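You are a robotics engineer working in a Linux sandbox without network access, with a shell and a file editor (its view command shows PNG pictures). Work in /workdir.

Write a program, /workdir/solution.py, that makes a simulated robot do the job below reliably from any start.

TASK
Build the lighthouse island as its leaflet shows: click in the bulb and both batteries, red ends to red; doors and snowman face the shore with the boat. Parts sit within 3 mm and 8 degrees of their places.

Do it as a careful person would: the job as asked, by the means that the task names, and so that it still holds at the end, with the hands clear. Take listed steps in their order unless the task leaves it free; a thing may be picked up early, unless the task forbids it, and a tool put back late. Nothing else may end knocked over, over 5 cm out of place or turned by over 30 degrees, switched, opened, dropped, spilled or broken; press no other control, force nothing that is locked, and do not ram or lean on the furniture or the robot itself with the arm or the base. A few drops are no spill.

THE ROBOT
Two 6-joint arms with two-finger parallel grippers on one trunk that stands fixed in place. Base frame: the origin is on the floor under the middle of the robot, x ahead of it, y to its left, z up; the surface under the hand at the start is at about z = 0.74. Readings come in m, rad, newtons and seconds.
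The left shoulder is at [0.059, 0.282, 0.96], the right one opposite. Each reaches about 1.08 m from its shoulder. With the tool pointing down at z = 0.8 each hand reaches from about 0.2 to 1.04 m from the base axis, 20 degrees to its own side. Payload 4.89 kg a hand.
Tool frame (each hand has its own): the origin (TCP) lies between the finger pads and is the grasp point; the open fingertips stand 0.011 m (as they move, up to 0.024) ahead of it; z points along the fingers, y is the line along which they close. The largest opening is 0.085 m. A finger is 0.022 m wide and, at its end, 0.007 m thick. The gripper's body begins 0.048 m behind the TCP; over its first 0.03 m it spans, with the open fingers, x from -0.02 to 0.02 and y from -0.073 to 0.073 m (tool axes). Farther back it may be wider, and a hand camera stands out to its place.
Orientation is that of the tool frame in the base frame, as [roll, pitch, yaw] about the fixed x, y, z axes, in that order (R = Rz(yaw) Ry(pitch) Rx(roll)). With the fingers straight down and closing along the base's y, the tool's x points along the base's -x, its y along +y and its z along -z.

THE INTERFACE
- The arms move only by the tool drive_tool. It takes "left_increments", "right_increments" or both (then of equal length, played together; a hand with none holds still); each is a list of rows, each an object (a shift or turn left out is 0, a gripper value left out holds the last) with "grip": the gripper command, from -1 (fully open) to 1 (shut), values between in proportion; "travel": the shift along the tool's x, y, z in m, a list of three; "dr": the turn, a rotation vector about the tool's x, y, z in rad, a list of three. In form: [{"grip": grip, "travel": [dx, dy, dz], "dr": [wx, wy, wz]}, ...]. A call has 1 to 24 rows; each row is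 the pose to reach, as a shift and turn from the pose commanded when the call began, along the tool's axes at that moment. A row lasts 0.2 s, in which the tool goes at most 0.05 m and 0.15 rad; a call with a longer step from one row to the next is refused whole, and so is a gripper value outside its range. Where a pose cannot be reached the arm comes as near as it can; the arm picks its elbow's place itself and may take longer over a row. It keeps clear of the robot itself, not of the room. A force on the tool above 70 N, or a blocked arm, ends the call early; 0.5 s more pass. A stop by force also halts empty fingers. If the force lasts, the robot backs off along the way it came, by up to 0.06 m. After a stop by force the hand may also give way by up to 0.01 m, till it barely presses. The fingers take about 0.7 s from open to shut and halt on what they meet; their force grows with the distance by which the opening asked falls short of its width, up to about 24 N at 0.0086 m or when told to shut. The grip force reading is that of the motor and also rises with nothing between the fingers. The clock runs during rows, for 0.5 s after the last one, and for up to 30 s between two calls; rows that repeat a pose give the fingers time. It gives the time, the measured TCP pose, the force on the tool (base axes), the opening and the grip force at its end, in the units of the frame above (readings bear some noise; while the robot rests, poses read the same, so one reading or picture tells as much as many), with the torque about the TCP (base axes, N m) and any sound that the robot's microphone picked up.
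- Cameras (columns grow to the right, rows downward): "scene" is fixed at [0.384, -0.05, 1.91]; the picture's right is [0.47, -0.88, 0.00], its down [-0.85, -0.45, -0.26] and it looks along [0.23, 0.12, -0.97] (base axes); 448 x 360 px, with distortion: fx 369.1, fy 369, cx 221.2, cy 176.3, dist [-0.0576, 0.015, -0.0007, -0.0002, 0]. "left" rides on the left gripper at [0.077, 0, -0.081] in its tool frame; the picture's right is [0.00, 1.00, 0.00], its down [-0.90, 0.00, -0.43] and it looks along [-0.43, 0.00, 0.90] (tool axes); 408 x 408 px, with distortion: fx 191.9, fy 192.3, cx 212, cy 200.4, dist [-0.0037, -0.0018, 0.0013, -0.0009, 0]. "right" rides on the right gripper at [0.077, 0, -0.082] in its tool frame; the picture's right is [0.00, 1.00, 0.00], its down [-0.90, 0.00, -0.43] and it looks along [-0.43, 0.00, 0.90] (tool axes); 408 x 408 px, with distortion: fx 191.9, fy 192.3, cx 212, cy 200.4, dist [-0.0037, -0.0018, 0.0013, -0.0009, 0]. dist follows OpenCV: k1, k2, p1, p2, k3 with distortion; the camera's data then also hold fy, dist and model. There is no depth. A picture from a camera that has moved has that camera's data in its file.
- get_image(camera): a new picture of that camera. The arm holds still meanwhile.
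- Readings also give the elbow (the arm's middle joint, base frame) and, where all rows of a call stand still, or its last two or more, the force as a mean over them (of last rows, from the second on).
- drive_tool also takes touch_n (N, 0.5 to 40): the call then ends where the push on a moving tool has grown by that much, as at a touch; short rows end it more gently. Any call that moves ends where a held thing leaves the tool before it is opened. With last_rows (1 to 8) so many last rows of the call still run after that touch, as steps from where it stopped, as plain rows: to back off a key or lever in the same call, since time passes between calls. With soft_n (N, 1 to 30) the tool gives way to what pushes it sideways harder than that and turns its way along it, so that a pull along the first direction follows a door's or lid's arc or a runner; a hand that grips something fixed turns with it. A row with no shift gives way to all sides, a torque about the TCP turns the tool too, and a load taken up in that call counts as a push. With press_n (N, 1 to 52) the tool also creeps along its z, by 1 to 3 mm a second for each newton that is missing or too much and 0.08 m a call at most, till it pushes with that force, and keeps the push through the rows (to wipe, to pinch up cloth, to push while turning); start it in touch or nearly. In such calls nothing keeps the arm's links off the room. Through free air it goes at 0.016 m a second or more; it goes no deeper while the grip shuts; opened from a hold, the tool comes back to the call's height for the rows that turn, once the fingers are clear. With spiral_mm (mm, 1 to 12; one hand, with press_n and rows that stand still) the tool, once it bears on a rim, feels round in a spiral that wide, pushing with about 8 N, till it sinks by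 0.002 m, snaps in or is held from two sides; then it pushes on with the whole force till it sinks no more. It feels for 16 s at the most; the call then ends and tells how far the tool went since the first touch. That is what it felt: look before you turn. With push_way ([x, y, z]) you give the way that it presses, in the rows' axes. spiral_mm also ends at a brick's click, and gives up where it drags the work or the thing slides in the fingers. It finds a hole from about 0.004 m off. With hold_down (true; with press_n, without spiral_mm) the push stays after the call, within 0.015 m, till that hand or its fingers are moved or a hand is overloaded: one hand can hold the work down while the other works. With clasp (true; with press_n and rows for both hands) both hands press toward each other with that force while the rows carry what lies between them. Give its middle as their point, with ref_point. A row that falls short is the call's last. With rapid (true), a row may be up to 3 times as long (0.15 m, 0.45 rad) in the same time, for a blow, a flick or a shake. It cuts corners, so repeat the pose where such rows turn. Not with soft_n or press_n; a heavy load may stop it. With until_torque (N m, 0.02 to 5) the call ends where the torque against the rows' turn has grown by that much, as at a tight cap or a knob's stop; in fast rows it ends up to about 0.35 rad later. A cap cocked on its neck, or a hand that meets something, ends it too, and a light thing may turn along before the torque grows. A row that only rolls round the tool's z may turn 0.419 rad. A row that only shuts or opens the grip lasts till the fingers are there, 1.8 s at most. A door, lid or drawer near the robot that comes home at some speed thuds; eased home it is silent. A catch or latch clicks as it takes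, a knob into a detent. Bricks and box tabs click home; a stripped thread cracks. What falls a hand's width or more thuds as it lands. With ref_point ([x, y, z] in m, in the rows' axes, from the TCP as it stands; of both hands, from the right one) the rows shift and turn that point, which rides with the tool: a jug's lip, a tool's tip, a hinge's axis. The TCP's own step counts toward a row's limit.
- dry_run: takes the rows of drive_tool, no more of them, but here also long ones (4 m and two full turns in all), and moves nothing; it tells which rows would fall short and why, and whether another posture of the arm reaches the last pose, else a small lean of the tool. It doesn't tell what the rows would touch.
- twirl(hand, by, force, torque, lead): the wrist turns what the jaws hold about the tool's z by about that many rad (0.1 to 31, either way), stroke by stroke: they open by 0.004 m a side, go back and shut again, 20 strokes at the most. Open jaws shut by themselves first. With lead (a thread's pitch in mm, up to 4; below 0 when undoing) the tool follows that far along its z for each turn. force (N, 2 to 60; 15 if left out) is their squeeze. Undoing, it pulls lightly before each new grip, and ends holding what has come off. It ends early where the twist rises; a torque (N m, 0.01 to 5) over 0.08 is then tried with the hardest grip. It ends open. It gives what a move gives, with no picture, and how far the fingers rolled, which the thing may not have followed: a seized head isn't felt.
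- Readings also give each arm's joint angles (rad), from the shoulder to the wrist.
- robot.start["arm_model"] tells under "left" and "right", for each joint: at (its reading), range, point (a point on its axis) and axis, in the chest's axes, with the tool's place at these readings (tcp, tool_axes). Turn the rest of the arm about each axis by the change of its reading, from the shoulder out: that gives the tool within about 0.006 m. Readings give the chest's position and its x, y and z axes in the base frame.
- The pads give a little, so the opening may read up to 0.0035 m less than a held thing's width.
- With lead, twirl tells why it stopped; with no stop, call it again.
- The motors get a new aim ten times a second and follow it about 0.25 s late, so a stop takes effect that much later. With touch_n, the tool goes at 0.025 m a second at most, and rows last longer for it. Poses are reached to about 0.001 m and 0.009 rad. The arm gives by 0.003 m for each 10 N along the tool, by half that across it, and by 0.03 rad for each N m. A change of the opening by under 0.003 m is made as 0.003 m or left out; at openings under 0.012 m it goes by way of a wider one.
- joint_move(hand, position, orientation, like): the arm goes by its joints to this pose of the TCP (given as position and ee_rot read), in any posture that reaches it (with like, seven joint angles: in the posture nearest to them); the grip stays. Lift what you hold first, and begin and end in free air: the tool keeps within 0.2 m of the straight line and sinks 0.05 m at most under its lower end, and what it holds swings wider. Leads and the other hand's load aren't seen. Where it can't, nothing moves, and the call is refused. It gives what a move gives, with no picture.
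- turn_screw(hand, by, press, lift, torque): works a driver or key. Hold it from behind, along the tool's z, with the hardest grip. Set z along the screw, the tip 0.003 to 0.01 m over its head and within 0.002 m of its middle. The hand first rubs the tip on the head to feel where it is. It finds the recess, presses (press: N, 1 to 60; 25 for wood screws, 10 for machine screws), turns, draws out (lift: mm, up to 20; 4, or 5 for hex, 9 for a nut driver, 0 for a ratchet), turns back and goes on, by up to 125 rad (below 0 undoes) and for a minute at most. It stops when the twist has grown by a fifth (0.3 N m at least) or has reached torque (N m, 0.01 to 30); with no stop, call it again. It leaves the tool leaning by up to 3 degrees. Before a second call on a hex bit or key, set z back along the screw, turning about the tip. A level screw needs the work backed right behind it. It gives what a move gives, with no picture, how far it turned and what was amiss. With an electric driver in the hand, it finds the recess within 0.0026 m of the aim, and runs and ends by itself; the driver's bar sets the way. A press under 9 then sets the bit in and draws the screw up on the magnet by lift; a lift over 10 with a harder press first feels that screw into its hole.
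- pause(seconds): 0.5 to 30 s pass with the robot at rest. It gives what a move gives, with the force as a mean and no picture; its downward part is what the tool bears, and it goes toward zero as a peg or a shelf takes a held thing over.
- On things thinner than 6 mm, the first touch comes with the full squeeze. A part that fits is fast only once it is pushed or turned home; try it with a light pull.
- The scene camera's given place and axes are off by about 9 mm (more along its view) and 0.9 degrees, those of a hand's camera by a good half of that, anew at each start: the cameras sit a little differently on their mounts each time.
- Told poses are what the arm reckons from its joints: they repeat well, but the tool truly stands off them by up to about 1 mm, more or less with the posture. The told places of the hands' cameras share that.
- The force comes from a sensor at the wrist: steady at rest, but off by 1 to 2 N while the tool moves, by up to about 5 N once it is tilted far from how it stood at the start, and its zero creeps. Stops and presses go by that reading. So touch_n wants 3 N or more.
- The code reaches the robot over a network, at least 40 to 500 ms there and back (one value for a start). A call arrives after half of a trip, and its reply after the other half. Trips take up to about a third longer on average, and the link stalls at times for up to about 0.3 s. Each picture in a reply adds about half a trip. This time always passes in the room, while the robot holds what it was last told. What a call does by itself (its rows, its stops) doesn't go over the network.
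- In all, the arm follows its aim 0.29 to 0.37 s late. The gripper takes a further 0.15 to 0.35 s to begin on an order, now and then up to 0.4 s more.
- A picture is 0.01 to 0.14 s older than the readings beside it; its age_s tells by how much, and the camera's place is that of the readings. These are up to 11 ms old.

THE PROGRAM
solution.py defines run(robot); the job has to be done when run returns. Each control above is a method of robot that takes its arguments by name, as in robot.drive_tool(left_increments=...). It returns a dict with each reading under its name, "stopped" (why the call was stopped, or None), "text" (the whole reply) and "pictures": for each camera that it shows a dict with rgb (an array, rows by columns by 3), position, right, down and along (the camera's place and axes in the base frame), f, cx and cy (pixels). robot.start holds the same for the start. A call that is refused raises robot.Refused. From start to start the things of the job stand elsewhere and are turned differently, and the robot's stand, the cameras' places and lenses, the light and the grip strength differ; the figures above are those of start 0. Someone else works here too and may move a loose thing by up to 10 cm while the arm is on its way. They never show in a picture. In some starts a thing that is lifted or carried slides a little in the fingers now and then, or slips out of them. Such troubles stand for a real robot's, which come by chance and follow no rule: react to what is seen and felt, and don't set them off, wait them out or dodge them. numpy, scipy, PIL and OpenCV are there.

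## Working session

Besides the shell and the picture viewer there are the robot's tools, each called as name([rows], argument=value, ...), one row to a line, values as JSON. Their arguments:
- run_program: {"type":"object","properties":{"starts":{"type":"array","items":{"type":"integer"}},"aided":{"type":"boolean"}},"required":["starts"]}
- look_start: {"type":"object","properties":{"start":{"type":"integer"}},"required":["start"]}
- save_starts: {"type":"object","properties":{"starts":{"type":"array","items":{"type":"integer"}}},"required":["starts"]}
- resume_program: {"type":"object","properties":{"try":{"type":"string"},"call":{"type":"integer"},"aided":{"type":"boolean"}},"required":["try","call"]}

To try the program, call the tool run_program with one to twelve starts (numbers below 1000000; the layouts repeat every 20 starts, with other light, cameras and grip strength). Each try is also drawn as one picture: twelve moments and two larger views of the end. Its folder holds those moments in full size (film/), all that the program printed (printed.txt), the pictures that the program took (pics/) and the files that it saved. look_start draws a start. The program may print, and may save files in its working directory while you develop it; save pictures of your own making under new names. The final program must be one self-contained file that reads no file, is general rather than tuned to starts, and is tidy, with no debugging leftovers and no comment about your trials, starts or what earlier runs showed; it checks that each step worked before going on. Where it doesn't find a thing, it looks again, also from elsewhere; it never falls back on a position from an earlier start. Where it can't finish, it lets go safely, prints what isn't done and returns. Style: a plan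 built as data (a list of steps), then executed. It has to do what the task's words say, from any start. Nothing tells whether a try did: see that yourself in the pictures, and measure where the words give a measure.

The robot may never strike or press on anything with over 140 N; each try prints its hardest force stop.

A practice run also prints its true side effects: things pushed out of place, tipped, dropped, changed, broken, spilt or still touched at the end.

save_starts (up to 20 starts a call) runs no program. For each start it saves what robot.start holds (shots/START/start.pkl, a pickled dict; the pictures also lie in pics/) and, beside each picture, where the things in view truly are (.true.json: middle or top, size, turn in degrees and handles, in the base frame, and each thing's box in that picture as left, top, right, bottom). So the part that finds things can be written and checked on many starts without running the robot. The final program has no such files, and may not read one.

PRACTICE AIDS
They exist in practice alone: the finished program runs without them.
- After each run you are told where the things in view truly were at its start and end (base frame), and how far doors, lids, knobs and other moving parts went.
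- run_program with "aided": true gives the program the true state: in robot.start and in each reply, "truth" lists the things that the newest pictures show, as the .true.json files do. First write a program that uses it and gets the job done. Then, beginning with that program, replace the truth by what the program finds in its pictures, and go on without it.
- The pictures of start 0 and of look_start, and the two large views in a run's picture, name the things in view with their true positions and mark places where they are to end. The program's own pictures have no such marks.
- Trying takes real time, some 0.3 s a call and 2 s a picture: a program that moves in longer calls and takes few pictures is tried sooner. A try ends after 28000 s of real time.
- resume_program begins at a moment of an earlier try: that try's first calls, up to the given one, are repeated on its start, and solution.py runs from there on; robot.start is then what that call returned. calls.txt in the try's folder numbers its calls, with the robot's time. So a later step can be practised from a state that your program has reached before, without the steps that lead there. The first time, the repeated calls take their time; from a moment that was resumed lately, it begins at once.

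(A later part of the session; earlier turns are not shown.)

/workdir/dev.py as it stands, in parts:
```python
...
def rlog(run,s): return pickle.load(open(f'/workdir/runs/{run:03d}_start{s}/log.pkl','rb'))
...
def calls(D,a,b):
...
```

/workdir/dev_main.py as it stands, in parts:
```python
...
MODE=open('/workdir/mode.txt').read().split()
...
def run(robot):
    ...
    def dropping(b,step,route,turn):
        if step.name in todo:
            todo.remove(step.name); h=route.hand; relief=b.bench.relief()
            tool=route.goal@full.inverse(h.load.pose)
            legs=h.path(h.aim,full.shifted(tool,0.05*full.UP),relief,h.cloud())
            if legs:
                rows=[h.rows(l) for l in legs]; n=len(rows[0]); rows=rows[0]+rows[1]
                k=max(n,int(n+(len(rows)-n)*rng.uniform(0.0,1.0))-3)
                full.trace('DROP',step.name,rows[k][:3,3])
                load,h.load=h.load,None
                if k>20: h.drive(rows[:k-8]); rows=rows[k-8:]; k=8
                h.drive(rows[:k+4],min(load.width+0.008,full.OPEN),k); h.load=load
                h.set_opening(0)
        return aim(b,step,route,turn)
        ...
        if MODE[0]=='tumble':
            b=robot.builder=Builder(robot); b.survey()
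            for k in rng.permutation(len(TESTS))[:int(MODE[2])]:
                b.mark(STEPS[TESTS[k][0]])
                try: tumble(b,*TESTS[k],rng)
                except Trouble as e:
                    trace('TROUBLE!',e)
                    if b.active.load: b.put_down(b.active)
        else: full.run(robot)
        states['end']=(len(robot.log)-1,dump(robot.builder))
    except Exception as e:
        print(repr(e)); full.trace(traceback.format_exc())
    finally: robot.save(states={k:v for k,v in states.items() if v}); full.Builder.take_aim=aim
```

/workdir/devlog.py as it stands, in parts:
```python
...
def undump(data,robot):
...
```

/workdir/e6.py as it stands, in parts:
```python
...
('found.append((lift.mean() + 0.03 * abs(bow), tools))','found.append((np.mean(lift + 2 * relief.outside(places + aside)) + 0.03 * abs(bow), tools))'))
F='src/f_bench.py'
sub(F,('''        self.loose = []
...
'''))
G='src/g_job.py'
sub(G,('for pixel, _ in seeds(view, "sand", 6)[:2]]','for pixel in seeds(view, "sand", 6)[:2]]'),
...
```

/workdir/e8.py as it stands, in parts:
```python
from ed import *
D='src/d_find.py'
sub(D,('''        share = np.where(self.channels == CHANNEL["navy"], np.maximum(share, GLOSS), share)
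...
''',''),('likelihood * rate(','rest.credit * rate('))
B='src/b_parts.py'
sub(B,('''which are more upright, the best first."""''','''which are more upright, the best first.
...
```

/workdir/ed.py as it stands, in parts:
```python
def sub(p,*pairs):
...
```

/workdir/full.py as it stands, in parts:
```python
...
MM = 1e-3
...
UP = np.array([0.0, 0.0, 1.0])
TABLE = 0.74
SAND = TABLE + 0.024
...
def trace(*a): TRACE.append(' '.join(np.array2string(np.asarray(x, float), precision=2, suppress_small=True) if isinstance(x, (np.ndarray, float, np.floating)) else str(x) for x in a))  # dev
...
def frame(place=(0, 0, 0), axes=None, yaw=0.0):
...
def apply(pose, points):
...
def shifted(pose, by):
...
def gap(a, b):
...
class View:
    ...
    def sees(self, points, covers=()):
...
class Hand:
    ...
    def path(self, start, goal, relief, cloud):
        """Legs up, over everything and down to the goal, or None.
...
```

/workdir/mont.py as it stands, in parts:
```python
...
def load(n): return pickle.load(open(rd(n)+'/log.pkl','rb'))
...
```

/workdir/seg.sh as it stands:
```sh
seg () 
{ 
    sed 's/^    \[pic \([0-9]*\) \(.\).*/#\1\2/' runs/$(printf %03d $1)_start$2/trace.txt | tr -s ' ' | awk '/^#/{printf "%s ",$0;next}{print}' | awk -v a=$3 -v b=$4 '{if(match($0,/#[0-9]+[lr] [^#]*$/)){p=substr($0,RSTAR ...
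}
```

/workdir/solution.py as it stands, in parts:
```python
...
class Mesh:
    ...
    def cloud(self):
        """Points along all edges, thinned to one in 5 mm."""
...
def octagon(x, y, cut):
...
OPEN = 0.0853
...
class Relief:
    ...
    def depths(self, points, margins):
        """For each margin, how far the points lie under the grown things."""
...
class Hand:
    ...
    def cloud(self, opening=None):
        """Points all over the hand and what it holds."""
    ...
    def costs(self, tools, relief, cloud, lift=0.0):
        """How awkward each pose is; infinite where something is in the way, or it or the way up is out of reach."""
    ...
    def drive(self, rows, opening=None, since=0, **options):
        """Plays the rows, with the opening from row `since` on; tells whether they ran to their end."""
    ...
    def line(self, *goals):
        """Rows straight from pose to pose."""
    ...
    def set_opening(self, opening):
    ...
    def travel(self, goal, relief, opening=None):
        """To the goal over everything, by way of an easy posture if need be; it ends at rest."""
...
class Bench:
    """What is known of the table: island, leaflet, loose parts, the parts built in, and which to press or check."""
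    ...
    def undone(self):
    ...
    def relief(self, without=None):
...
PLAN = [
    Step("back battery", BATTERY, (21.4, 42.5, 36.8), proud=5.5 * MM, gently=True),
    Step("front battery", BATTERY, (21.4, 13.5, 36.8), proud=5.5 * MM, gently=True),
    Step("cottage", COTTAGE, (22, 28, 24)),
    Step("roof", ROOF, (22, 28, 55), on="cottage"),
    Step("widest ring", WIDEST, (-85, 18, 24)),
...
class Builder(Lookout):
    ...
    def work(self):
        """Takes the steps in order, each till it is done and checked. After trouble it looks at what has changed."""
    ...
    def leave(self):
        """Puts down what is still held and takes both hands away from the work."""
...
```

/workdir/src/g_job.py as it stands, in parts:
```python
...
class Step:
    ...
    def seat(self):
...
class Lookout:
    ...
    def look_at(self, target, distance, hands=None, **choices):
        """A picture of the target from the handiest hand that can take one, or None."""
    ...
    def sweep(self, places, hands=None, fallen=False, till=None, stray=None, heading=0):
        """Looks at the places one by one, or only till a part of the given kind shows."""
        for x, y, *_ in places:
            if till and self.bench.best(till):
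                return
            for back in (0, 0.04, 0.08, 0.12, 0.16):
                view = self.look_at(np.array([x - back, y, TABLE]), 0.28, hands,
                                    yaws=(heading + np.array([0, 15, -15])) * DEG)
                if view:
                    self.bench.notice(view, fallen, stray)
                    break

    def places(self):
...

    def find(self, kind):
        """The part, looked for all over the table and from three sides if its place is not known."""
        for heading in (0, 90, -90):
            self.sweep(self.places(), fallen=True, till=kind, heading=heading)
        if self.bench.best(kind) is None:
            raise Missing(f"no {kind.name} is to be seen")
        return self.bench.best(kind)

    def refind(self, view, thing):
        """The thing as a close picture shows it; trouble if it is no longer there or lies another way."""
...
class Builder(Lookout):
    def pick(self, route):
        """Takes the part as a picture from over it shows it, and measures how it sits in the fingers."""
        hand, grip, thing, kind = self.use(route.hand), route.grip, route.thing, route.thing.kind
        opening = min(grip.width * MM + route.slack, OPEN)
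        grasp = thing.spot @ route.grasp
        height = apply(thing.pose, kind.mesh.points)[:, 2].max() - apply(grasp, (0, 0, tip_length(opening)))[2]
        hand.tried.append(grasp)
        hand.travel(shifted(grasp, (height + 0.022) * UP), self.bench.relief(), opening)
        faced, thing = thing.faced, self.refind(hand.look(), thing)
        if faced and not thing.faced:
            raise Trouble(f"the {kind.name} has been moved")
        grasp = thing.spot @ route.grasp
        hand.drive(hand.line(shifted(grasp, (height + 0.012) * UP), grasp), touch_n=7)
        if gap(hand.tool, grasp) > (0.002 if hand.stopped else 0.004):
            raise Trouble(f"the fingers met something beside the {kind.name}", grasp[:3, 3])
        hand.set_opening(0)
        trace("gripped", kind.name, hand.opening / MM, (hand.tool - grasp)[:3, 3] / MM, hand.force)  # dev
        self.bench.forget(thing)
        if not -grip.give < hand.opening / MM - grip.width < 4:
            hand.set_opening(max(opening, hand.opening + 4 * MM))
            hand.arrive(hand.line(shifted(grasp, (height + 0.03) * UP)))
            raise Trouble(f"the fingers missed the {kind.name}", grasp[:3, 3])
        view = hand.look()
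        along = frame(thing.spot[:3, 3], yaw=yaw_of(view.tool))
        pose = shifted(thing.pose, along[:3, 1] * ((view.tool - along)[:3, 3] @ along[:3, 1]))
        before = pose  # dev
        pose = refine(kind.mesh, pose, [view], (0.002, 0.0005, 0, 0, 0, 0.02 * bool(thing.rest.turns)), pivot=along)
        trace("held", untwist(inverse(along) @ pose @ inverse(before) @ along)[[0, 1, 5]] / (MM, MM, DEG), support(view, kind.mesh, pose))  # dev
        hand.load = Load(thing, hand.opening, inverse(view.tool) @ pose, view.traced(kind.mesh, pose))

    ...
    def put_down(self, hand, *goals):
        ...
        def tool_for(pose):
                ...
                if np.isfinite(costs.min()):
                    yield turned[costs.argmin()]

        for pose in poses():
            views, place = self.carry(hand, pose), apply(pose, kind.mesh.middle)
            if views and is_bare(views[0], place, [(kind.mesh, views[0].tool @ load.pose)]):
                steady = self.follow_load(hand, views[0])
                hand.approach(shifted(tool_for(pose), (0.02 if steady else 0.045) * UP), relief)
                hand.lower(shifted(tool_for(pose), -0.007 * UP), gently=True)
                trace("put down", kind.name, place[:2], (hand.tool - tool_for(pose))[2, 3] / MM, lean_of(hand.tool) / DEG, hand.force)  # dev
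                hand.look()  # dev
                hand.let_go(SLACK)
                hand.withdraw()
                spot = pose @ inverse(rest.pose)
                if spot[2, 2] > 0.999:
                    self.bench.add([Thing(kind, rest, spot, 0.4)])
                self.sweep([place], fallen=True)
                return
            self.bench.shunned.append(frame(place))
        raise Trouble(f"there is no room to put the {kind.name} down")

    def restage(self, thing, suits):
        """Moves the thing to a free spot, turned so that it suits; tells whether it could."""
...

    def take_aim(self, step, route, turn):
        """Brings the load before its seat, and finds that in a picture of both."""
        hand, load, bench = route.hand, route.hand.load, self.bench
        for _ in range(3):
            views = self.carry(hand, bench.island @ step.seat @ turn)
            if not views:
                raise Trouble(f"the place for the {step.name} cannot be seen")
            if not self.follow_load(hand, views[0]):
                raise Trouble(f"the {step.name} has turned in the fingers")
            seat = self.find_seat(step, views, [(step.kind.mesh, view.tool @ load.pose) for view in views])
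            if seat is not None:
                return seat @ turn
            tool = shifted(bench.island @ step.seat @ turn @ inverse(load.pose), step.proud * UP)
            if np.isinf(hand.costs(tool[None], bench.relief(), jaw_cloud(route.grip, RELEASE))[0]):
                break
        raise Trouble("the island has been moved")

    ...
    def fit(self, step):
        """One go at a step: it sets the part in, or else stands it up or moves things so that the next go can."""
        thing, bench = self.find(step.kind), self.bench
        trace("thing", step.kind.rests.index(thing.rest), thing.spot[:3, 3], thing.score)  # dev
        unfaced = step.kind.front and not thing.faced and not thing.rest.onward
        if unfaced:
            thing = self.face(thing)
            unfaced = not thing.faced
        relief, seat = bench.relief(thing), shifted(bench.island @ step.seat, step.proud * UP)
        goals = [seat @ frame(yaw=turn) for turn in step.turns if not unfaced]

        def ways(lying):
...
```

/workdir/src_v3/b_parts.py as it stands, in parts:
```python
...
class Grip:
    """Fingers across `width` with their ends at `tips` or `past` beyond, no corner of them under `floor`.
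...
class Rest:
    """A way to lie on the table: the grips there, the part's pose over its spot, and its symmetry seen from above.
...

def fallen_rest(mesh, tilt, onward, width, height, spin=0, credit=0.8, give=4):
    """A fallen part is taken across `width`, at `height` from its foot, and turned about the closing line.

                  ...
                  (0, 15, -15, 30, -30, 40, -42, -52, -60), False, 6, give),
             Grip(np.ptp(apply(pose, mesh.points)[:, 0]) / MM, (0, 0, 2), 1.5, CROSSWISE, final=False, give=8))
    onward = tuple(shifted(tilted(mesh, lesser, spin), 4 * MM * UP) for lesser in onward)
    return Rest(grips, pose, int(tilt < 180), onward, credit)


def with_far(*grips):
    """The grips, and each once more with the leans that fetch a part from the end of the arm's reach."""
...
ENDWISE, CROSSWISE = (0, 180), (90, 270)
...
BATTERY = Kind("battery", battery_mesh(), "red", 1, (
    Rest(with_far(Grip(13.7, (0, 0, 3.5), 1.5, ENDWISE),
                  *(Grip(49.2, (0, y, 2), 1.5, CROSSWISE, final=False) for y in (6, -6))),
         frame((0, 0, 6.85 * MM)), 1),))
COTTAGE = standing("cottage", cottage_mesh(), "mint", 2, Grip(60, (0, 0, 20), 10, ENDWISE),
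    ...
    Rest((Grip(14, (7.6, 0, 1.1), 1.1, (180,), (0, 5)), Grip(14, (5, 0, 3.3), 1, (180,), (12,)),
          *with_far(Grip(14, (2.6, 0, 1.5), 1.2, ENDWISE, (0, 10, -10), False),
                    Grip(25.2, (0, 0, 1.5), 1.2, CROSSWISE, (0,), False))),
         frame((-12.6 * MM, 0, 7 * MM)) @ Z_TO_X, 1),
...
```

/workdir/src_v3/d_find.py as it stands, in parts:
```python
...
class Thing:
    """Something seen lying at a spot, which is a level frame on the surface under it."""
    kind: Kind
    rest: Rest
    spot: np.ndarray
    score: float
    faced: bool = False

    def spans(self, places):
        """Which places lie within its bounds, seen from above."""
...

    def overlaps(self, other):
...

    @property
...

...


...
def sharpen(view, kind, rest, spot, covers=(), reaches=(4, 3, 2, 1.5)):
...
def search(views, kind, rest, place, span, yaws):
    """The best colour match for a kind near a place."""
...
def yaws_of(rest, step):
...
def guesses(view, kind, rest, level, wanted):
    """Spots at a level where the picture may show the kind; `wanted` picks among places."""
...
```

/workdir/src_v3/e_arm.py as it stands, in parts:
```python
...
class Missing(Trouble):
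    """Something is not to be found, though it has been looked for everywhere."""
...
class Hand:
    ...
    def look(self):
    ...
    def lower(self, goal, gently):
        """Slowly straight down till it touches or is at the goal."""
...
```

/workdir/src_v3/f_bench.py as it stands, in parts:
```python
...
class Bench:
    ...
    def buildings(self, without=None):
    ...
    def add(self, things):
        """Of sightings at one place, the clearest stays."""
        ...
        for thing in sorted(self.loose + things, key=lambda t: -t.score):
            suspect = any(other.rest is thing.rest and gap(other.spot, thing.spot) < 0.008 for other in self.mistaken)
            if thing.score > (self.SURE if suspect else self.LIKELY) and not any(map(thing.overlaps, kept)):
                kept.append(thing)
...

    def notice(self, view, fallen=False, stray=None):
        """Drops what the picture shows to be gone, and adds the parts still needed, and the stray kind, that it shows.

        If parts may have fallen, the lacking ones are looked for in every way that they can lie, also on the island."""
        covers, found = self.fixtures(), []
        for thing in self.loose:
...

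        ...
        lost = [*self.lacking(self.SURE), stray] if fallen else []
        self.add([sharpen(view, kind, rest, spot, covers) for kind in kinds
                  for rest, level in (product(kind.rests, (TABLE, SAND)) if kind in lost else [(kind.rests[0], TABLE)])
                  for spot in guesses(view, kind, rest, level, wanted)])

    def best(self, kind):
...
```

```bash
cd /workdir && awk '/== wide ring/{f=1} f' runs/022_start9/trace.txt | cut -c1-170 | head -70; cat devlog.py
```

```text
== wide ring 145
thing 0 [0.78 0.32 0.74] 0.75
route left 3.79 90. -0. 0. 14.
    [pic 147 left]
refind wide ring 0.77 [ 0.42 -0.58] 0.
gripped wide ring 51.5 [-0.15  0.45  0.4 ] [-0.8 -0.8  3.2]
    [pic 150 left]
held [ 0.09  0.43 -0.  ] 0.83
DROP wide ring [0.71 0.18 0.82]
PRINT wide ring: the wide ring slipped out of the fingers
TROUBLE the wide ring slipped out of the fingers
== roof 153
    [pic 155 left]
    [pic 157 left]
check roof [-0.08  0.43 -0.28] 0.9
== widest ring 157
    [pic 159 left]
island [-0.1  -0.19] -0.07 0.48
check widest ring [-0.05  0.01 -0.  ] 0.76
front widest ring 0.88 -0.64 1.
== wide ring 159
thing 1 [0.72 0.17 0.74] 0.41
route left 8.15 85.86 -52. 0. 14.
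    [pic 161 left]
refind wide ring 0.26 [-0.71  0.67] 2.86
others [(0, 0.3), (2, 0.28)]
PRINT wide ring: the wide ring is not as it was seen
TROUBLE the wide ring is not as it was seen
== roof 161
    [pic 163 left]
    [pic 165 left]
check roof [-0.08 -0.22  0.12] 0.89
== widest ring 165
    [pic 167 left]
island [0.11 0.05] 0.05 0.45
check widest ring [0.02 0.01 0.  ] 0.75
front widest ring 0.86 -0.76 1.
== wide ring 167
thing 0 [0.73 0.18 0.74] 0.42
route left 6.72 90. -20. 0. 14.
    [pic 169 left]
refind wide ring 0.24 [-7.74  2.76] 0.
others [(1, 0.22), (2, 0.26)]
PRINT wide ring: the wide ring is not as it was seen
TROUBLE the wide ring is not as it was seen
== roof 169
    [pic 171 left]
    [pic 173 left]
check roof [ 0.28  0.11 -0.09] 0.91
== widest ring 173
    [pic 175 left]
island [0.08 0.08] 0.01 0.47
check widest ring [ 0.12 -0.15 -0.  ] 0.76
front widest ring 0.87 -0.78 1.
== wide ring 175
    [pic 177 left]
    [pic 179 left]
    [pic 181 left]
    [pic 183 left]
thing 2 [0.72 0.16 0.74] 0.37
route left 14.52 90. -52. 95. 14.
    [pic 185 left]
refind wide ring 0.25 [-0.49  6.29] 0.
others [(0, 0.3), (1, 0.25)]
PRINT wide ring: the wide ring is not as it was seen
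TROUBLE the wide ring is not as it was seen
== roof 185
    [pic 187 left]
    [pic 189 left]
check roof [-0.44  0.26 -0.04] 0.88
# development only: records every reply of the robot, and the builder's state at each step
import pickle,time,io,traceback,sys
import full
class Logged:
    def __init__(s,robot):
        s.r=robot; s.start=robot.start; s.Refused=robot.Refused; s.log=[('start',{},robot.start)]; s.t0=time.time()
    def __getattr__(s,name):
        f=getattr(s.r,name)
        def call(**kw):
            try: r=f(**kw)
            except s.Refused as e: s.log.append((name,kw,{'refused':str(e)})); raise
            s.log.append((name,kw,r))
            if name=='get_image': full.TRACE.append('    [pic %d %s]'%(len(s.log)-1,kw['camera']))
            return r
        return call
    def save(s,**extra):
        pickle.dump(dict(log=s.log,wall=(s.t0,time.time()),**extra),open('log.pkl','wb'))
        open('trace.txt','w').write('\n'.join(full.TRACE)+'\n')
def registry():
    R={}
    for n,k in vars(full).items():
        if isinstance(k,full.Kind):
            R["K"+n]=k; R["M"+n]=k.mesh
            for i,r in enumerate(k.rests): R['R%s%d'%(n,i)]=r
    for s in full.PLAN: R['S'+s.name]=s
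    return R
def dump(b):
    R={id(v):k for k,v in registry().items()}; R[id(b.hands[0].robot)]='robot'; f=io.BytesIO()
    class P(pickle.Pickler):
        def persistent_id(s,o): return R.get(id(o))
    P(f).dump(b); return f.getvalue()
def undump(data,robot):
    R=registry(); R['robot']=robot
    class U(pickle.Unpickler):
        def persistent_load(s,k): return R[k]
    return U(io.BytesIO(data)).load()
```

```bash
cd /workdir && grep -c "CHECK FAILED" runs/01[78]*/trace.txt runs/02[12]*/trace.txt | grep -v ":0"; cat > t52.py <<'E'
from dev import *
import os,re
for d in sorted(glob.glob('runs/01[4-8]_*')+glob.glob('runs/02[01]_*')):
    if not os.path.exists(d+'/log.pkl'): continue
    D=pickle.load(open(d+'/log.pkl','rb')); L=D['log']
    for i,(n,kw,r) in enumerate(L):
        if n=='drive_tool' and r.get('stopped') and 'force' not in r['stopped'] and 'touch' not in r['stopped']:
            k=[k for k in kw if 'increments' in k][0]; h=k.split('_')[0]
            print(d[5:],i,len(kw[k]),np.array(r[h+'_position']).round(3),r['stopped'][:70])
E
python t52.py | head -70
```

```text
runs/018_start34/trace.txt:4
015_start2 239 20 [0.456 0.141 0.796] stopped in row 3 (left hand): the held thing left the tool; the comman
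015_start2 245 1 [0.455 0.144 0.767] stopped in row 1 (left hand): the held thing left the tool; the comman
016_start11 54 11 [0.713 0.016 0.844] stopped in row 7 (right hand): the held thing left the tool; the comma
016_start11 194 18 [0.664 0.099 0.861] stopped in row 11 (left hand): the held thing left the tool; the comma
016_start11 230 9 [ 0.572 -0.016  0.931] stopped in row 7 (left hand): the held thing left the tool; the comman
016_start11 364 20 [0.624 0.024 0.92 ] stopped in row 15 (left hand): the held thing left the tool; the comma
016_start5 128 19 [ 0.618 -0.078  0.881] stopped in row 14 (right hand): the held thing left the tool; the comm
016_start5 154 13 [0.588 0.097 0.855] stopped in row 7 (left hand): the held thing left the tool; the comman
017_start18 178 8 [0.73  0.17  0.882] stopped in row 6 (left hand): the held thing left the tool; the comman
018_start20 121 12 [ 0.721 -0.066  0.88 ] stopped in row 6 (right hand): the held thing left the tool; the comma
018_start20 184 15 [0.631 0.336 0.857] stopped in row 7 (left hand): the held thing left the tool; the comman
018_start22 162 9 [0.626 0.064 0.865] stopped in row 8 (right hand): the held thing left the tool; the comma
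018_start22 882 10 [0.432 0.024 0.796] stopped in row 10 (right hand): the held thing left the tool; the comm
018_start24 257 4 [ 0.582 -0.081  0.963] stopped in row 1 (right hand): the held thing left the tool; the comma
018_start26 353 24 [ 0.572 -0.289  0.862] stopped in row 9 (right hand): the held thing left the tool; the comma
018_start34 55 11 [0.802 0.011 0.844] stopped in row 5 (left hand): the held thing left the tool; the comman
018_start34 442 13 [ 0.592 -0.105  0.979] stopped in row 10 (left hand): the held thing left the tool; the comma
020_start11 206 22 [0.653 0.284 0.875] stopped in row 9 (left hand): the held thing left the tool; the comman
020_start8 261 1 [ 0.495 -0.422  0.769] stopped in row 1 (right hand): the held thing left the tool; the comma
021_start22 122 23 [ 0.657 -0.428  0.865] stopped in row 6 (right hand): the held thing left the tool; the comma
021_start24 210 18 [0.588 0.064 0.841] stopped in row 11 (left hand): the held thing left the tool; the comma
021_start24 365 17 [ 0.674 -0.144  0.817] stopped in row 11 (right hand): the held thing left the tool; the comm
021_start34 189 18 [0.64  0.106 0.801] stopped in row 6 (right hand): the held thing left the tool; the comma
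```

```bash
cd /workdir && cat ed.py && python - <<'E'
from ed import *
sub('src/b_parts.py',
("""             Grip(np.ptp(apply(pose, mesh.points)[:, 0]) / MM, (0, 0, 2), 1.5, CROSSWISE, final=False, give=8))
""","""             *by_the_ends(np.ptp(apply(pose, mesh.points)[:, 0]) / MM, give=8))
"""),
("""def fallen_rest(mesh""","""def by_the_ends(length, give=4):
    \"\"\"Grips on the ends of a lying part, off its middle so that it may lie against something.\"\"\"
    return [Grip(length, (0, y, 2), 1.5, CROSSWISE, final=False, give=give) for y in (6, -6)]


def fallen_rest(mesh"""),
("""    Rest(with_far(Grip(13.7, (0, 0, 3.5), 1.5, ENDWISE),
                  *(Grip(49.2, (0, y, 2), 1.5, CROSSWISE, final=False) for y in (6, -6))),
         frame((0, 0, 6.85 * MM)), 1),))""","""    Rest(with_far(Grip(13.7, (0, 0, 3.5), 1.5, ENDWISE), *by_the_ends(49.2)), frame((0, 0, 6.85 * MM)), 1),))"""),
("""          *with_far(Grip(14, (2.6, 0, 1.5), 1.2, ENDWISE, (0, 10, -10), False),
                    Grip(25.2, (0, 0, 1.5), 1.2, CROSSWISE, (0,), False))),""",
"""          *with_far(Grip(14, (2.6, 0, 1.5), 1.2, ENDWISE, (0, 10, -10), False), *by_the_ends(25.2))),"""),
)
sub('src/d_find.py',
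('''    """Something seen lying at a spot, which is a level frame on the surface under it."""''',
'''    """Something seen lying at a spot, which is a level frame on the surface under it.

    It is `faced` once its front is known. If it is `askew`, it leans on something and its pose is only rough."""'''),
("""    faced: bool = False
""","""    faced: bool = False
    askew: bool = False
"""))
sub('src/f_bench.py',
("""            suspect = any(other.rest is thing.rest and gap(other.spot, thing.spot) < 0.008 for other in self.mistaken)
            if thing.score > (self.SURE if suspect else self.LIKELY) and not any(map(thing.overlaps, kept)):""",
"""            doubts = sum(1 + (other.rest is thing.rest and gap(other.spot, thing.spot) < 0.008)
                         for other in self.mistaken if other.kind is thing.kind and other.overlaps(thing))
            if thing.score > (self.SURE if doubts > 1 else self.LIKELY) and not any(map(thing.overlaps, kept)):"""),
("""        If parts may have fallen, the lacking ones are looked for in every way that they can lie, also on the island.\"\"\"""",
"""        If parts may have fallen, the lacking ones are looked for in every way that they can lie, also on the island.
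        It gives all the new sightings, even those too faint to be kept.\"\"\""""),
("""        self.add([sharpen(view, kind, rest, spot, covers) for kind in kinds
                  for rest, level in (product(kind.rests, (TABLE, SAND)) if kind in lost else [(kind.rests[0], TABLE)])
                  for spot in guesses(view, kind, rest, level, wanted)])
""","""        found = [sharpen(view, kind, rest, spot, covers) for kind in kinds
                 for rest, level in (product(kind.rests, (TABLE, SAND)) if kind in lost else [(kind.rests[0], TABLE)])
                 for spot in guesses(view, kind, rest, level, wanted)]
        self.add(found)
        return found
"""))
sub('src/g_job.py',
('''        """Looks at the places one by one, or only till a part of the given kind shows."""
        for x, y, *_ in places:
            if till and self.bench.best(till):
                return
''','''        """Looks at the places one by one, or only till a part of the given kind shows; gives the sightings."""
        sightings = []
        for x, y, *_ in places:
            if till and self.bench.best(till):
                break
'''),
("""                    self.bench.notice(view, fallen, stray)
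                    break
""","""                    sightings += self.bench.notice(view, fallen, stray)
                    break
        return sightings
"""),
('''    def find(self, kind):
        """The part, looked for all over the table and from three sides if its place is not known."""
        for heading in (0, 90, -90):
            self.sweep(self.places(), fallen=True, till=kind, heading=heading)
        if self.bench.best(kind) is None:
            raise Missing(f"no {kind.name} is to be seen")
        return self.bench.best(kind)
''','''    def find(self, step):
        """The step's part, looked for all over the table and from three sides if its place is not known."""
        sightings = [thing for heading in (0, 90, -90)
                     for thing in self.sweep(self.places(), fallen=True, till=step.kind, heading=heading)]
        return self.bench.best(step.kind) or self.find_askew(step, [t for t in sightings if t.kind is step.kind])

    def find_askew(self, step, sightings):
        """A part that lies in no known way, by its colour from above: where faint sightings agree, or on its seat."""
        kind, bench, places = step.kind, self.bench, []
        for thing in sorted(sightings, key=lambda t: -sum(other.score for other in sightings if other.overlaps(t))):
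            if all(np.linalg.norm(thing.spot[:2, 3] - place[:2]) > 0.04 for place in places):
                places.append(np.array([*thing.spot[:2, 3], TABLE]))
        for place in *places[:3], (bench.island @ step.seat)[:3, 3]:
            raised = place + 0.012 * UP
            view = self.look_at(raised, 0.18, leans=(-14, 0, 14))
            if view is None:
                continue
            found = [(*search([view], kind, rest, raised, 0.025, yaws_of(rest, 30)), rest) for rest in kind.rests]
            match, spot, rest = max(found, key=lambda f: f[0])
            shown = view.sees(apply(spot @ rest.pose, kind.mesh.cloud), bench.buildings()).mean()
            trace("askew", place, spot[:2, 3], kind.rests.index(rest), match, shown)  # dev
            if match * shown > 0.3:
                return Thing(kind, rest, shifted(spot, place - raised), match, askew=True)
        raise Missing(f"no {kind.name} is to be seen")
'''),
("""        faced, thing = thing.faced, self.refind(hand.look(), thing)
""","""        faced, thing = thing.faced, thing if thing.askew else self.refind(hand.look(), thing)
"""),
("""                hand.lower(shifted(tool_for(pose), -0.007 * UP), gently=True)
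""","""                hand.lower(shifted(tool_for(pose), -(0.045 if load.thing.askew else 0.007) * UP), gently=True)
"""),
("""                if spot[2, 2] > 0.999:
""","""                if spot[2, 2] > 0.999 and not load.thing.askew:
"""),
('''    def take_aim(self''','''    def dislodge(self, thing):
        """Takes a part that lies askew across its body, as low as the fingers get, and moves it to bare table."""
        width = min(np.ptp(apply(thing.rest.pose, thing.kind.mesh.points)[:, 1]) / MM + 6, 71)
        yaws = (0, 15, -15, 180, 165, -165) if thing.rest.turns in (1, 2) else Grip.yaws
        for height in range(2, 45, 6):
            grip = Grip(width, (0, 0, height), height, yaws, final=False, give=width - 4)
            if self.restage(replace(thing, rest=replace(thing.rest, grips=(grip,))), bool):
                return
        raise Missing(f"the {thing.kind.name} lies askew and cannot be got at")

    def take_aim(self'''),
("""        thing, bench = self.find(step.kind), self.bench
""","""        thing, bench = self.find(step), self.bench
        if thing.askew:
            return self.dislodge(thing)
"""),
)
E
./build.sh && python -c "import full"; grep -n "class Missing" -A2 src/e_arm.py; cat tt.sh; cat dr.sh; python - <<'E'
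from dev import *
D=rlog(22,9); print([ (k,v[0]) for k,v in D['states'].items() if v and 140<v[0]<330])
D=rlog(22,7); print([ (k,v[0]) for k,v in D['states'].items() if v][-30:])
E
```

```text
def sub(p,*pairs):
    t=open(p).read()
    for a,b in pairs:
        assert t.count(a)==1,(p,a,t.count(a)); t=t.replace(a,b)
    open(p,'w').write(t)
def between(p,a,b,new):
    t=open(p).read(); i=t.index(a); j=t.index(b,i) if b else len(t); open(p,'w').write(t[:i]+new+t[j:])
103:class Missing(Trouble):
104-    """Something is not to be found, though it has been looked for everywhere."""
105-
#!/bin/bash
# tt.sh run start from to : trace between two step names, pics inlined
f=runs/$(printf %03d $1)_start$2/trace.txt
awk -v a="== $3" -v b="== $4" 'index($0,a)==1{p=1} p&&b!="== "&&index($0,b)==1{p=0} p' $f | sed 's/^    \[pic \([0-9]*\) \(.\).*/#\1\2/' | tr -s ' ' | awk '/^#/{printf "%s ",$0;next}{print}'
#!/bin/bash
# dr.sh run : one line for each step with events
for d in runs/$(printf %03d $1)_start${2:-*}; do echo "-- ${d##*_}"; tr -s ' ' < $d/trace.txt | awk '/^ \[pic/{p=$2;next} /^==/{n=$0; sub(/ [0-9]+$/,"",n); if(n!=st){ if(ev) print substr(st,4) ":" l; l="";ev=0; st=n} next} /^DROP/{x=$0; sub(/.*\[/,"[",x); l=l" DROP"x"#"p; ev=1} /^thing/{z=$(NF-1); sub(/\]/,"",z); l=l" |r"$2(z>0.75?"S":"")" "$NF} /^restage/{l=l" RESTAGE";ev=1} /^ SLID/{l=l" SLID"$2; ev=1} /^set /&&!/ 0 -?[0-3]\.?[0-9]* \[/{l=l" s"; ev=1} /^TROUBLE|FAILED|anew|Error|^PRINT no /{x=$0; sub(/TROUBLE the /,"",x); if(x!~/slipped/||l!~/DROP[^|]*$/) l=l" <"x" #"p">"; ev=1} END{if(ev) print substr(st,4) ":" l}' | cut -c1-${3:-260} | head -${4:-16}; done
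[('@143', 143), ('wide ring', 145), ('@145', 145), ('@153', 153), ('@157', 157), ('@159', 159), ('@161', 161), ('@165', 165), ('@167', 167), ('@169', 169), ('@173', 173), ('@175', 175), ('@185', 185), ('@189', 189), ('@191', 191), ('@201', 201), ('@217', 217), ('@221', 221), ('@235', 235), ('@239', 239), ('@241', 241)]
[('@213', 213), ('@226', 226), ('narrow ring', 228), ('@228', 228), ('@239', 239), ('narrowest ring', 241), ('@241', 241), ('@252', 252), ('gallery', 254), ('@254', 254), ('@265', 265), ('bulb', 267), ('@267', 267), ('@275', 275), ('@279', 279), ('@281', 281), ('@283', 283), ('@285', 285), ('@287', 287), ('@289', 289), ('@291', 291), ('@293', 293), ('@295', 295), ('@299', 299), ('@301', 301), ('@303', 303), ('@305', 305), ('@307', 307), ('@309', 309), ('end', 312)]
```

```bash
cd /workdir && sed -n '1,4p;152,156p' runs/022_start9/calls.txt | cut -c1-150; python - <<'E'
from dev import *
D=rlog(22,9); calls(D,150,156)
E
python - <<'E'
import sys; sys.path.insert(0,'/workdir')
from ed import *
sub('/workdir/dev_main.py',
("""        else: full.run(robot)
""","""        elif MODE[0]=='resume':
            D=pickle.load(open('/workdir/runs/%s/log.pkl'%MODE[2],'rb')); b=robot.builder=undump(D['states']['@'+MODE[3]][1],robot)
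            keep=[s.name for s in full.PLAN].index(' '.join(MODE[4:])); plan=full.Bench.undone
            full.Bench.undone=lambda self: [s for s in plan(self) if full.PLAN.index(s)<=keep]
            try: b.work()
            except Trouble as e: print(e); full.trace('PRINT',e)
            b.leave(); print([s.name for s in b.bench.undone()])
        else: full.run(robot)
"""))
E
cp dev_main.py solution.py; echo "resume 0 022_start9 153 wide ring" > mode.txt
```

```text
1 3.3 s drive_tool
2 6.0 s drive_tool
3 6.5 s get_image
4 9.2 s drive_tool
152 334.8 s drive_tool
153 336.4 s drive_tool
154 339.6 s drive_tool
155 340.0 s get_image
156 345.6 s drive_tool
150 get_image 
151 l 13 [207.9  35.  -91.3] {} 332.6 [744.2 116.3 859.6] [-0.8, -0.4, -0.4] [0.05, -0.12, -0.01] 0.0597  
152 l 1 [0. 0. 0.] {} 334.8 [744.2 116.5 859.6] [-0.6, -0.1, -0.2] [0.02, -0.09, -0.01] 0.0  
153 l 3 [  0.1   0.  -55. ] {} 336.4 [743.3 116.5 915. ] [-0.8, -0.4, 0.0] [0.04, -0.12, 0.0] 0.0  
154 l 10 [ -4.3  -7.7 -15.3] {} 339.6 [752.5 119.5 930.1] [-0.5, -0.2, -0.3] [0.04, -0.09, 0.01] 0.085  
155 get_image 
156 l 7 [  10.3 -120.6   31.2] {} 345.6 [773.3   0.  899.1] [0.7, 0.6, 1.3] [-0.08, 0.11, -0.04] 0.0846  
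```

resume_program(try="022_start9", call=153)

```text
start 9: the program crashed; ended at 337 s after 0 calls; force stops 0; side effects: none; picture: runs/024_start9/film.png
truly, at the start (base frame, m): island base middle [0.733, 0.021, 0.761], turned -88.0 degrees; widest tower ring middle [0.545, 0.327, 0.756], turned -123.0 degrees; wide tower ring middle [0.779, 0.325, 0.756], turned 166.0 degrees; medium tower ring middle [0.758, 0.423, 0.756], turned 10.0 degrees; narrow tower ring middle [0.572, 0.124, 0.756], turned -178.0 degrees; narrowest tower ring middle [0.438, 0.35, 0.756], turned -121.0 degrees; lighthouse gallery middle [0.843, 0.428, 0.75], turned 136.0 degrees; lantern pane middle [0.666, 0.369, 0.758], turned -44.0 degrees; lantern dome middle [0.555, 0.413, 0.757], turned -136.0 degrees; keeper cottage middle [0.479, -0.262, 0.759], turned 143.0 degrees; cottage roof middle [0.645, -0.402, 0.762], turned 126.0 degrees; palm trunk middle [0.888, -0.289, 0.776], turned -31.0 degrees; palm crown middle [0.846, -0.176, 0.754], turned 38.0 degrees; palm trunk middle [0.594, 0.021, 0.776], turned 81.0 degrees; palm crown middle [0.597, -0.127, 0.754], turned 135.0 degrees; little rowboat middle [0.937, -0.201, 0.753], turned 114.0 degrees
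truly, at the end (base frame, m): island base middle [0.733, 0.021, 0.761], turned -88.0 degrees; widest tower ring middle [0.749, 0.107, 0.78], turned -89.0 degrees; wide tower ring middle [0.724, 0.173, 0.77], turned 172.0 degrees; medium tower ring middle [0.758, 0.423, 0.756], turned 10.0 degrees; narrow tower ring middle [0.572, 0.124, 0.756], turned -178.0 degrees; narrowest tower ring middle [0.438, 0.35, 0.756], turned -121.0 degrees; lighthouse gallery middle [0.843, 0.428, 0.75], turned 136.0 degrees; lantern pane middle [0.666, 0.369, 0.758], turned -44.0 degrees; lantern dome middle [0.555, 0.413, 0.757], turned -136.0 degrees; keeper cottage middle [0.762, 0.0, 0.783], turned -88.0 degrees; cottage roof middle [0.762, 0.0, 0.817], turned 92.0 degrees; palm trunk middle [0.888, -0.289, 0.776], turned -31.0 degrees; palm crown middle [0.846, -0.176, 0.754], turned 38.0 degrees; palm trunk middle [0.594, 0.021, 0.776], turned 81.0 degrees; palm crown middle [0.597, -0.127, 0.754], turned 135.0 degrees; little rowboat middle [0.937, -0.201, 0.753], turned 114.0 degrees
Traceback (most recent call last):
  File "solution.py", line 45, in run
    rng=np.random.default_rng(int(robot.start['pictures']['left']['rgb'].sum()))
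                                  ~~~~~~~~~~~~~~~~~~~~~~~^^^^^^^^
KeyError: 'left'
```

```bash
cd /workdir && sed -i "s/rng=np.random.default_rng(int(robot.start\['pictures'\]\['left'\]\['rgb'\].sum()))/rng=np.random.default_rng(int(robot.start['pictures']['left']['rgb'].sum()) if 'left' in (robot.start.get('pictures') or {}) else int(time.time()))/" dev_main.py && cp dev_main.py solution.py
```

```text
(no output)
```

resume_program(try="022_start9", call=153)

```text
start 9: the program ran to its end; ended at 678 s after 118 calls; force stops 0; side effects: none; picture: runs/025_start9/film.png
truly, at the start (base frame, m): island base middle [0.733, 0.021, 0.761], turned -88.0 degrees; widest tower ring middle [0.545, 0.327, 0.756], turned -123.0 degrees; wide tower ring middle [0.779, 0.325, 0.756], turned 166.0 degrees; medium tower ring middle [0.758, 0.423, 0.756], turned 10.0 degrees; narrow tower ring middle [0.572, 0.124, 0.756], turned -178.0 degrees; narrowest tower ring middle [0.438, 0.35, 0.756], turned -121.0 degrees; lighthouse gallery middle [0.843, 0.428, 0.75], turned 136.0 degrees; lantern pane middle [0.666, 0.369, 0.758], turned -44.0 degrees; lantern dome middle [0.555, 0.413, 0.757], turned -136.0 degrees; keeper cottage middle [0.479, -0.262, 0.759], turned 143.0 degrees; cottage roof middle [0.645, -0.402, 0.762], turned 126.0 degrees; palm trunk middle [0.888, -0.289, 0.776], turned -31.0 degrees; palm crown middle [0.846, -0.176, 0.754], turned 38.0 degrees; palm trunk middle [0.594, 0.021, 0.776], turned 81.0 degrees; palm crown middle [0.597, -0.127, 0.754], turned 135.0 degrees; little rowboat middle [0.937, -0.201, 0.753], turned 114.0 degrees
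truly, at the end (base frame, m): island base middle [0.733, 0.021, 0.761], turned -88.0 degrees; widest tower ring middle [0.749, 0.107, 0.78], turned -89.0 degrees; wide tower ring middle [0.749, 0.106, 0.806], turned 36.0 degrees; medium tower ring middle [0.758, 0.423, 0.756], turned 10.0 degrees; narrow tower ring middle [0.572, 0.124, 0.756], turned -178.0 degrees; narrowest tower ring middle [0.438, 0.35, 0.756], turned -121.0 degrees; lighthouse gallery middle [0.843, 0.428, 0.75], turned 136.0 degrees; lantern pane middle [0.666, 0.369, 0.758], turned -44.0 degrees; lantern dome middle [0.555, 0.413, 0.757], turned -136.0 degrees; keeper cottage middle [0.762, 0.0, 0.783], turned -88.0 degrees; cottage roof middle [0.762, 0.0, 0.817], turned 92.0 degrees; palm trunk middle [0.888, -0.289, 0.776], turned -31.0 degrees; palm crown middle [0.846, -0.176, 0.754], turned 38.0 degrees; palm trunk middle [0.594, 0.021, 0.776], turned 81.0 degrees; palm crown middle [0.597, -0.127, 0.754], turned 135.0 degrees; little rowboat middle [0.937, -0.201, 0.753], turned 114.0 degrees
[]
```

```bash
cd /workdir && . ./seg.sh; seg 25 9 0 400 | grep -v "^island\|check\|^front" | cut -c1-200 | head -70
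```

```text
== roof 0
== widest ring 2
#4l island [ 0.09 -0.04] 0.01 0.52
== wide ring 4
#6l #8l #10l #12l #14l #16l #18l #20l lag 0 [0.6 1.98 0.81] [ 0.02 0.4 -0.22]
#24r #26r #28r #30r #32r #34r #36r #38r #40r #42r #44r #46r #48r #50r #52r #55l #57l thing 1 [0.72 0.17 0.74] 0.43
route left 8.51 82.59 -52. 0. 14.
#59l refind wide ring 0.28 [-1.17 5.51] 4.74
others [(0, 0.29), (2, 0.27)]
gripped wide ring 50.7 [ 0.07 -0.06 0.57] [-1.7 1.1 -1.7]
#62l held [0.2 0.08 0.13] 0.31
#64l bare 289 1.
load 0.47
put down wide ring [0.57 0.27] 17.19 43.32 [-0.2 -0.1 2.5]
#67l #71l thing 2 [0.5 0.24 0.74] 0.68
route left 5.6 -0. -42. 95. 14.
#73l refind wide ring 0.62 [-0.19 0.28] 0.
gripped wide ring 52.6 [ 0.29 -0.23 0.42] [-4.3 -0.4 2.6]
#76l held [0.05 0.33 0. ] 0.77
#78l bare 289 1.
load 0.86
put down wide ring [0.45 0.03] -4.41 42.8 [1.1 1. 1.7]
#81l #85l thing 1 [0.45 0.03 0.74] 0.57
route left 6.12 -29.53 -52. 0. 14.
#87l refind wide ring 0.69 [0.7 0.49] -0.36
gripped wide ring 51.9 [ 0.49 -0.13 0.61] [-4.4 -1.3 3.3]
#90l held [-0.08 0.06 0.12] 0.75
#92l bare 289 1.
load 0.85
put down wide ring [ 0.45 -0.13] -3.83 43.09 [0.5 0.9 1.1]
#95l lag 0 [ 1.4 1.73 -0.8 ] [-0.03 0.17 -0.1 ]
#101r thing 0 [ 0.45 -0.13 0.74] 0.65
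route right 3.98 15. -0. 0. 14.
#103r refind wide ring 0.64 [-0.04 0.15] 0.
gripped wide ring 51.5 [-0.53 0.49 0.69] [-0.1 -0.1 0.4]
#106r held [-0.16 0.26 0. ] 0.77
lag 0 [ 0.6 1.79 -0.06] [ 0.18 -0.12 -0.17]
lag 1 [ 0.7 1.82 -0.16] [ 0.18 -0.12 -0.17]
#110r load 0.78
under [-0.77 0.21 0. ] 0.62
#113r load 0.8
set wide ring 0 0.15 [ 0.14 -0.21] [-1. -1.2 5.1] False False -0.12 [0. 0.]
```

```bash
cd /workdir && python - <<'E'
from ed import *
sub('dev_main.py',
("""        if step.name in todo:
""","""        if step.name in todo and 'edge' in MODE:
            todo.remove(step.name); h=route.hand; relief=b.bench.relief(); mesh=step.kind.mesh
            for _ in range(200):
                O=octagon(0.137,0.072,0.027); k=rng.integers(8); e=O[k]+rng.uniform()*(O[(k+1)%8]-O[k])
                if rng.uniform()>np.linalg.norm(O[(k+1)%8]-O[k])/0.22: continue
                e=e+rng.uniform(-0.008,0.008,2) if rng.uniform()<0.7 else e*rng.uniform(0,0.9)
                p=apply(b.bench.island,(*e,0)); pose=h.tool@h.load.pose
                tool=shifted(h.tool,(p-apply(pose,mesh.middle))*(1,1,0)); pts=apply(tool,h.cloud())
                tool=shifted(tool,(relief.depths(pts,[8])[0].max()+rng.uniform(0.012,0.03))*UP)
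                if apply(tool@h.load.pose,mesh.points)[:,2].min()<SAND+0.07 and np.isfinite(h.costs(tool[None],relief,h.cloud(OPEN),0.06)[0]):
                    h.travel(tool,relief); full.trace('DROP',step.name,p)
                    load,h.load=h.load,None
                    h.drive([h.aim,h.aim],min(load.width+0.012,full.OPEN)); h.drive(h.line(shifted(h.aim,0.03*UP))); h.load=load
                    h.set_opening(0); break
        if step.name in todo:
"""))
E
cp dev_main.py solution.py; echo "job 8 edge" > mode.txt
```

```text
(no output)
```

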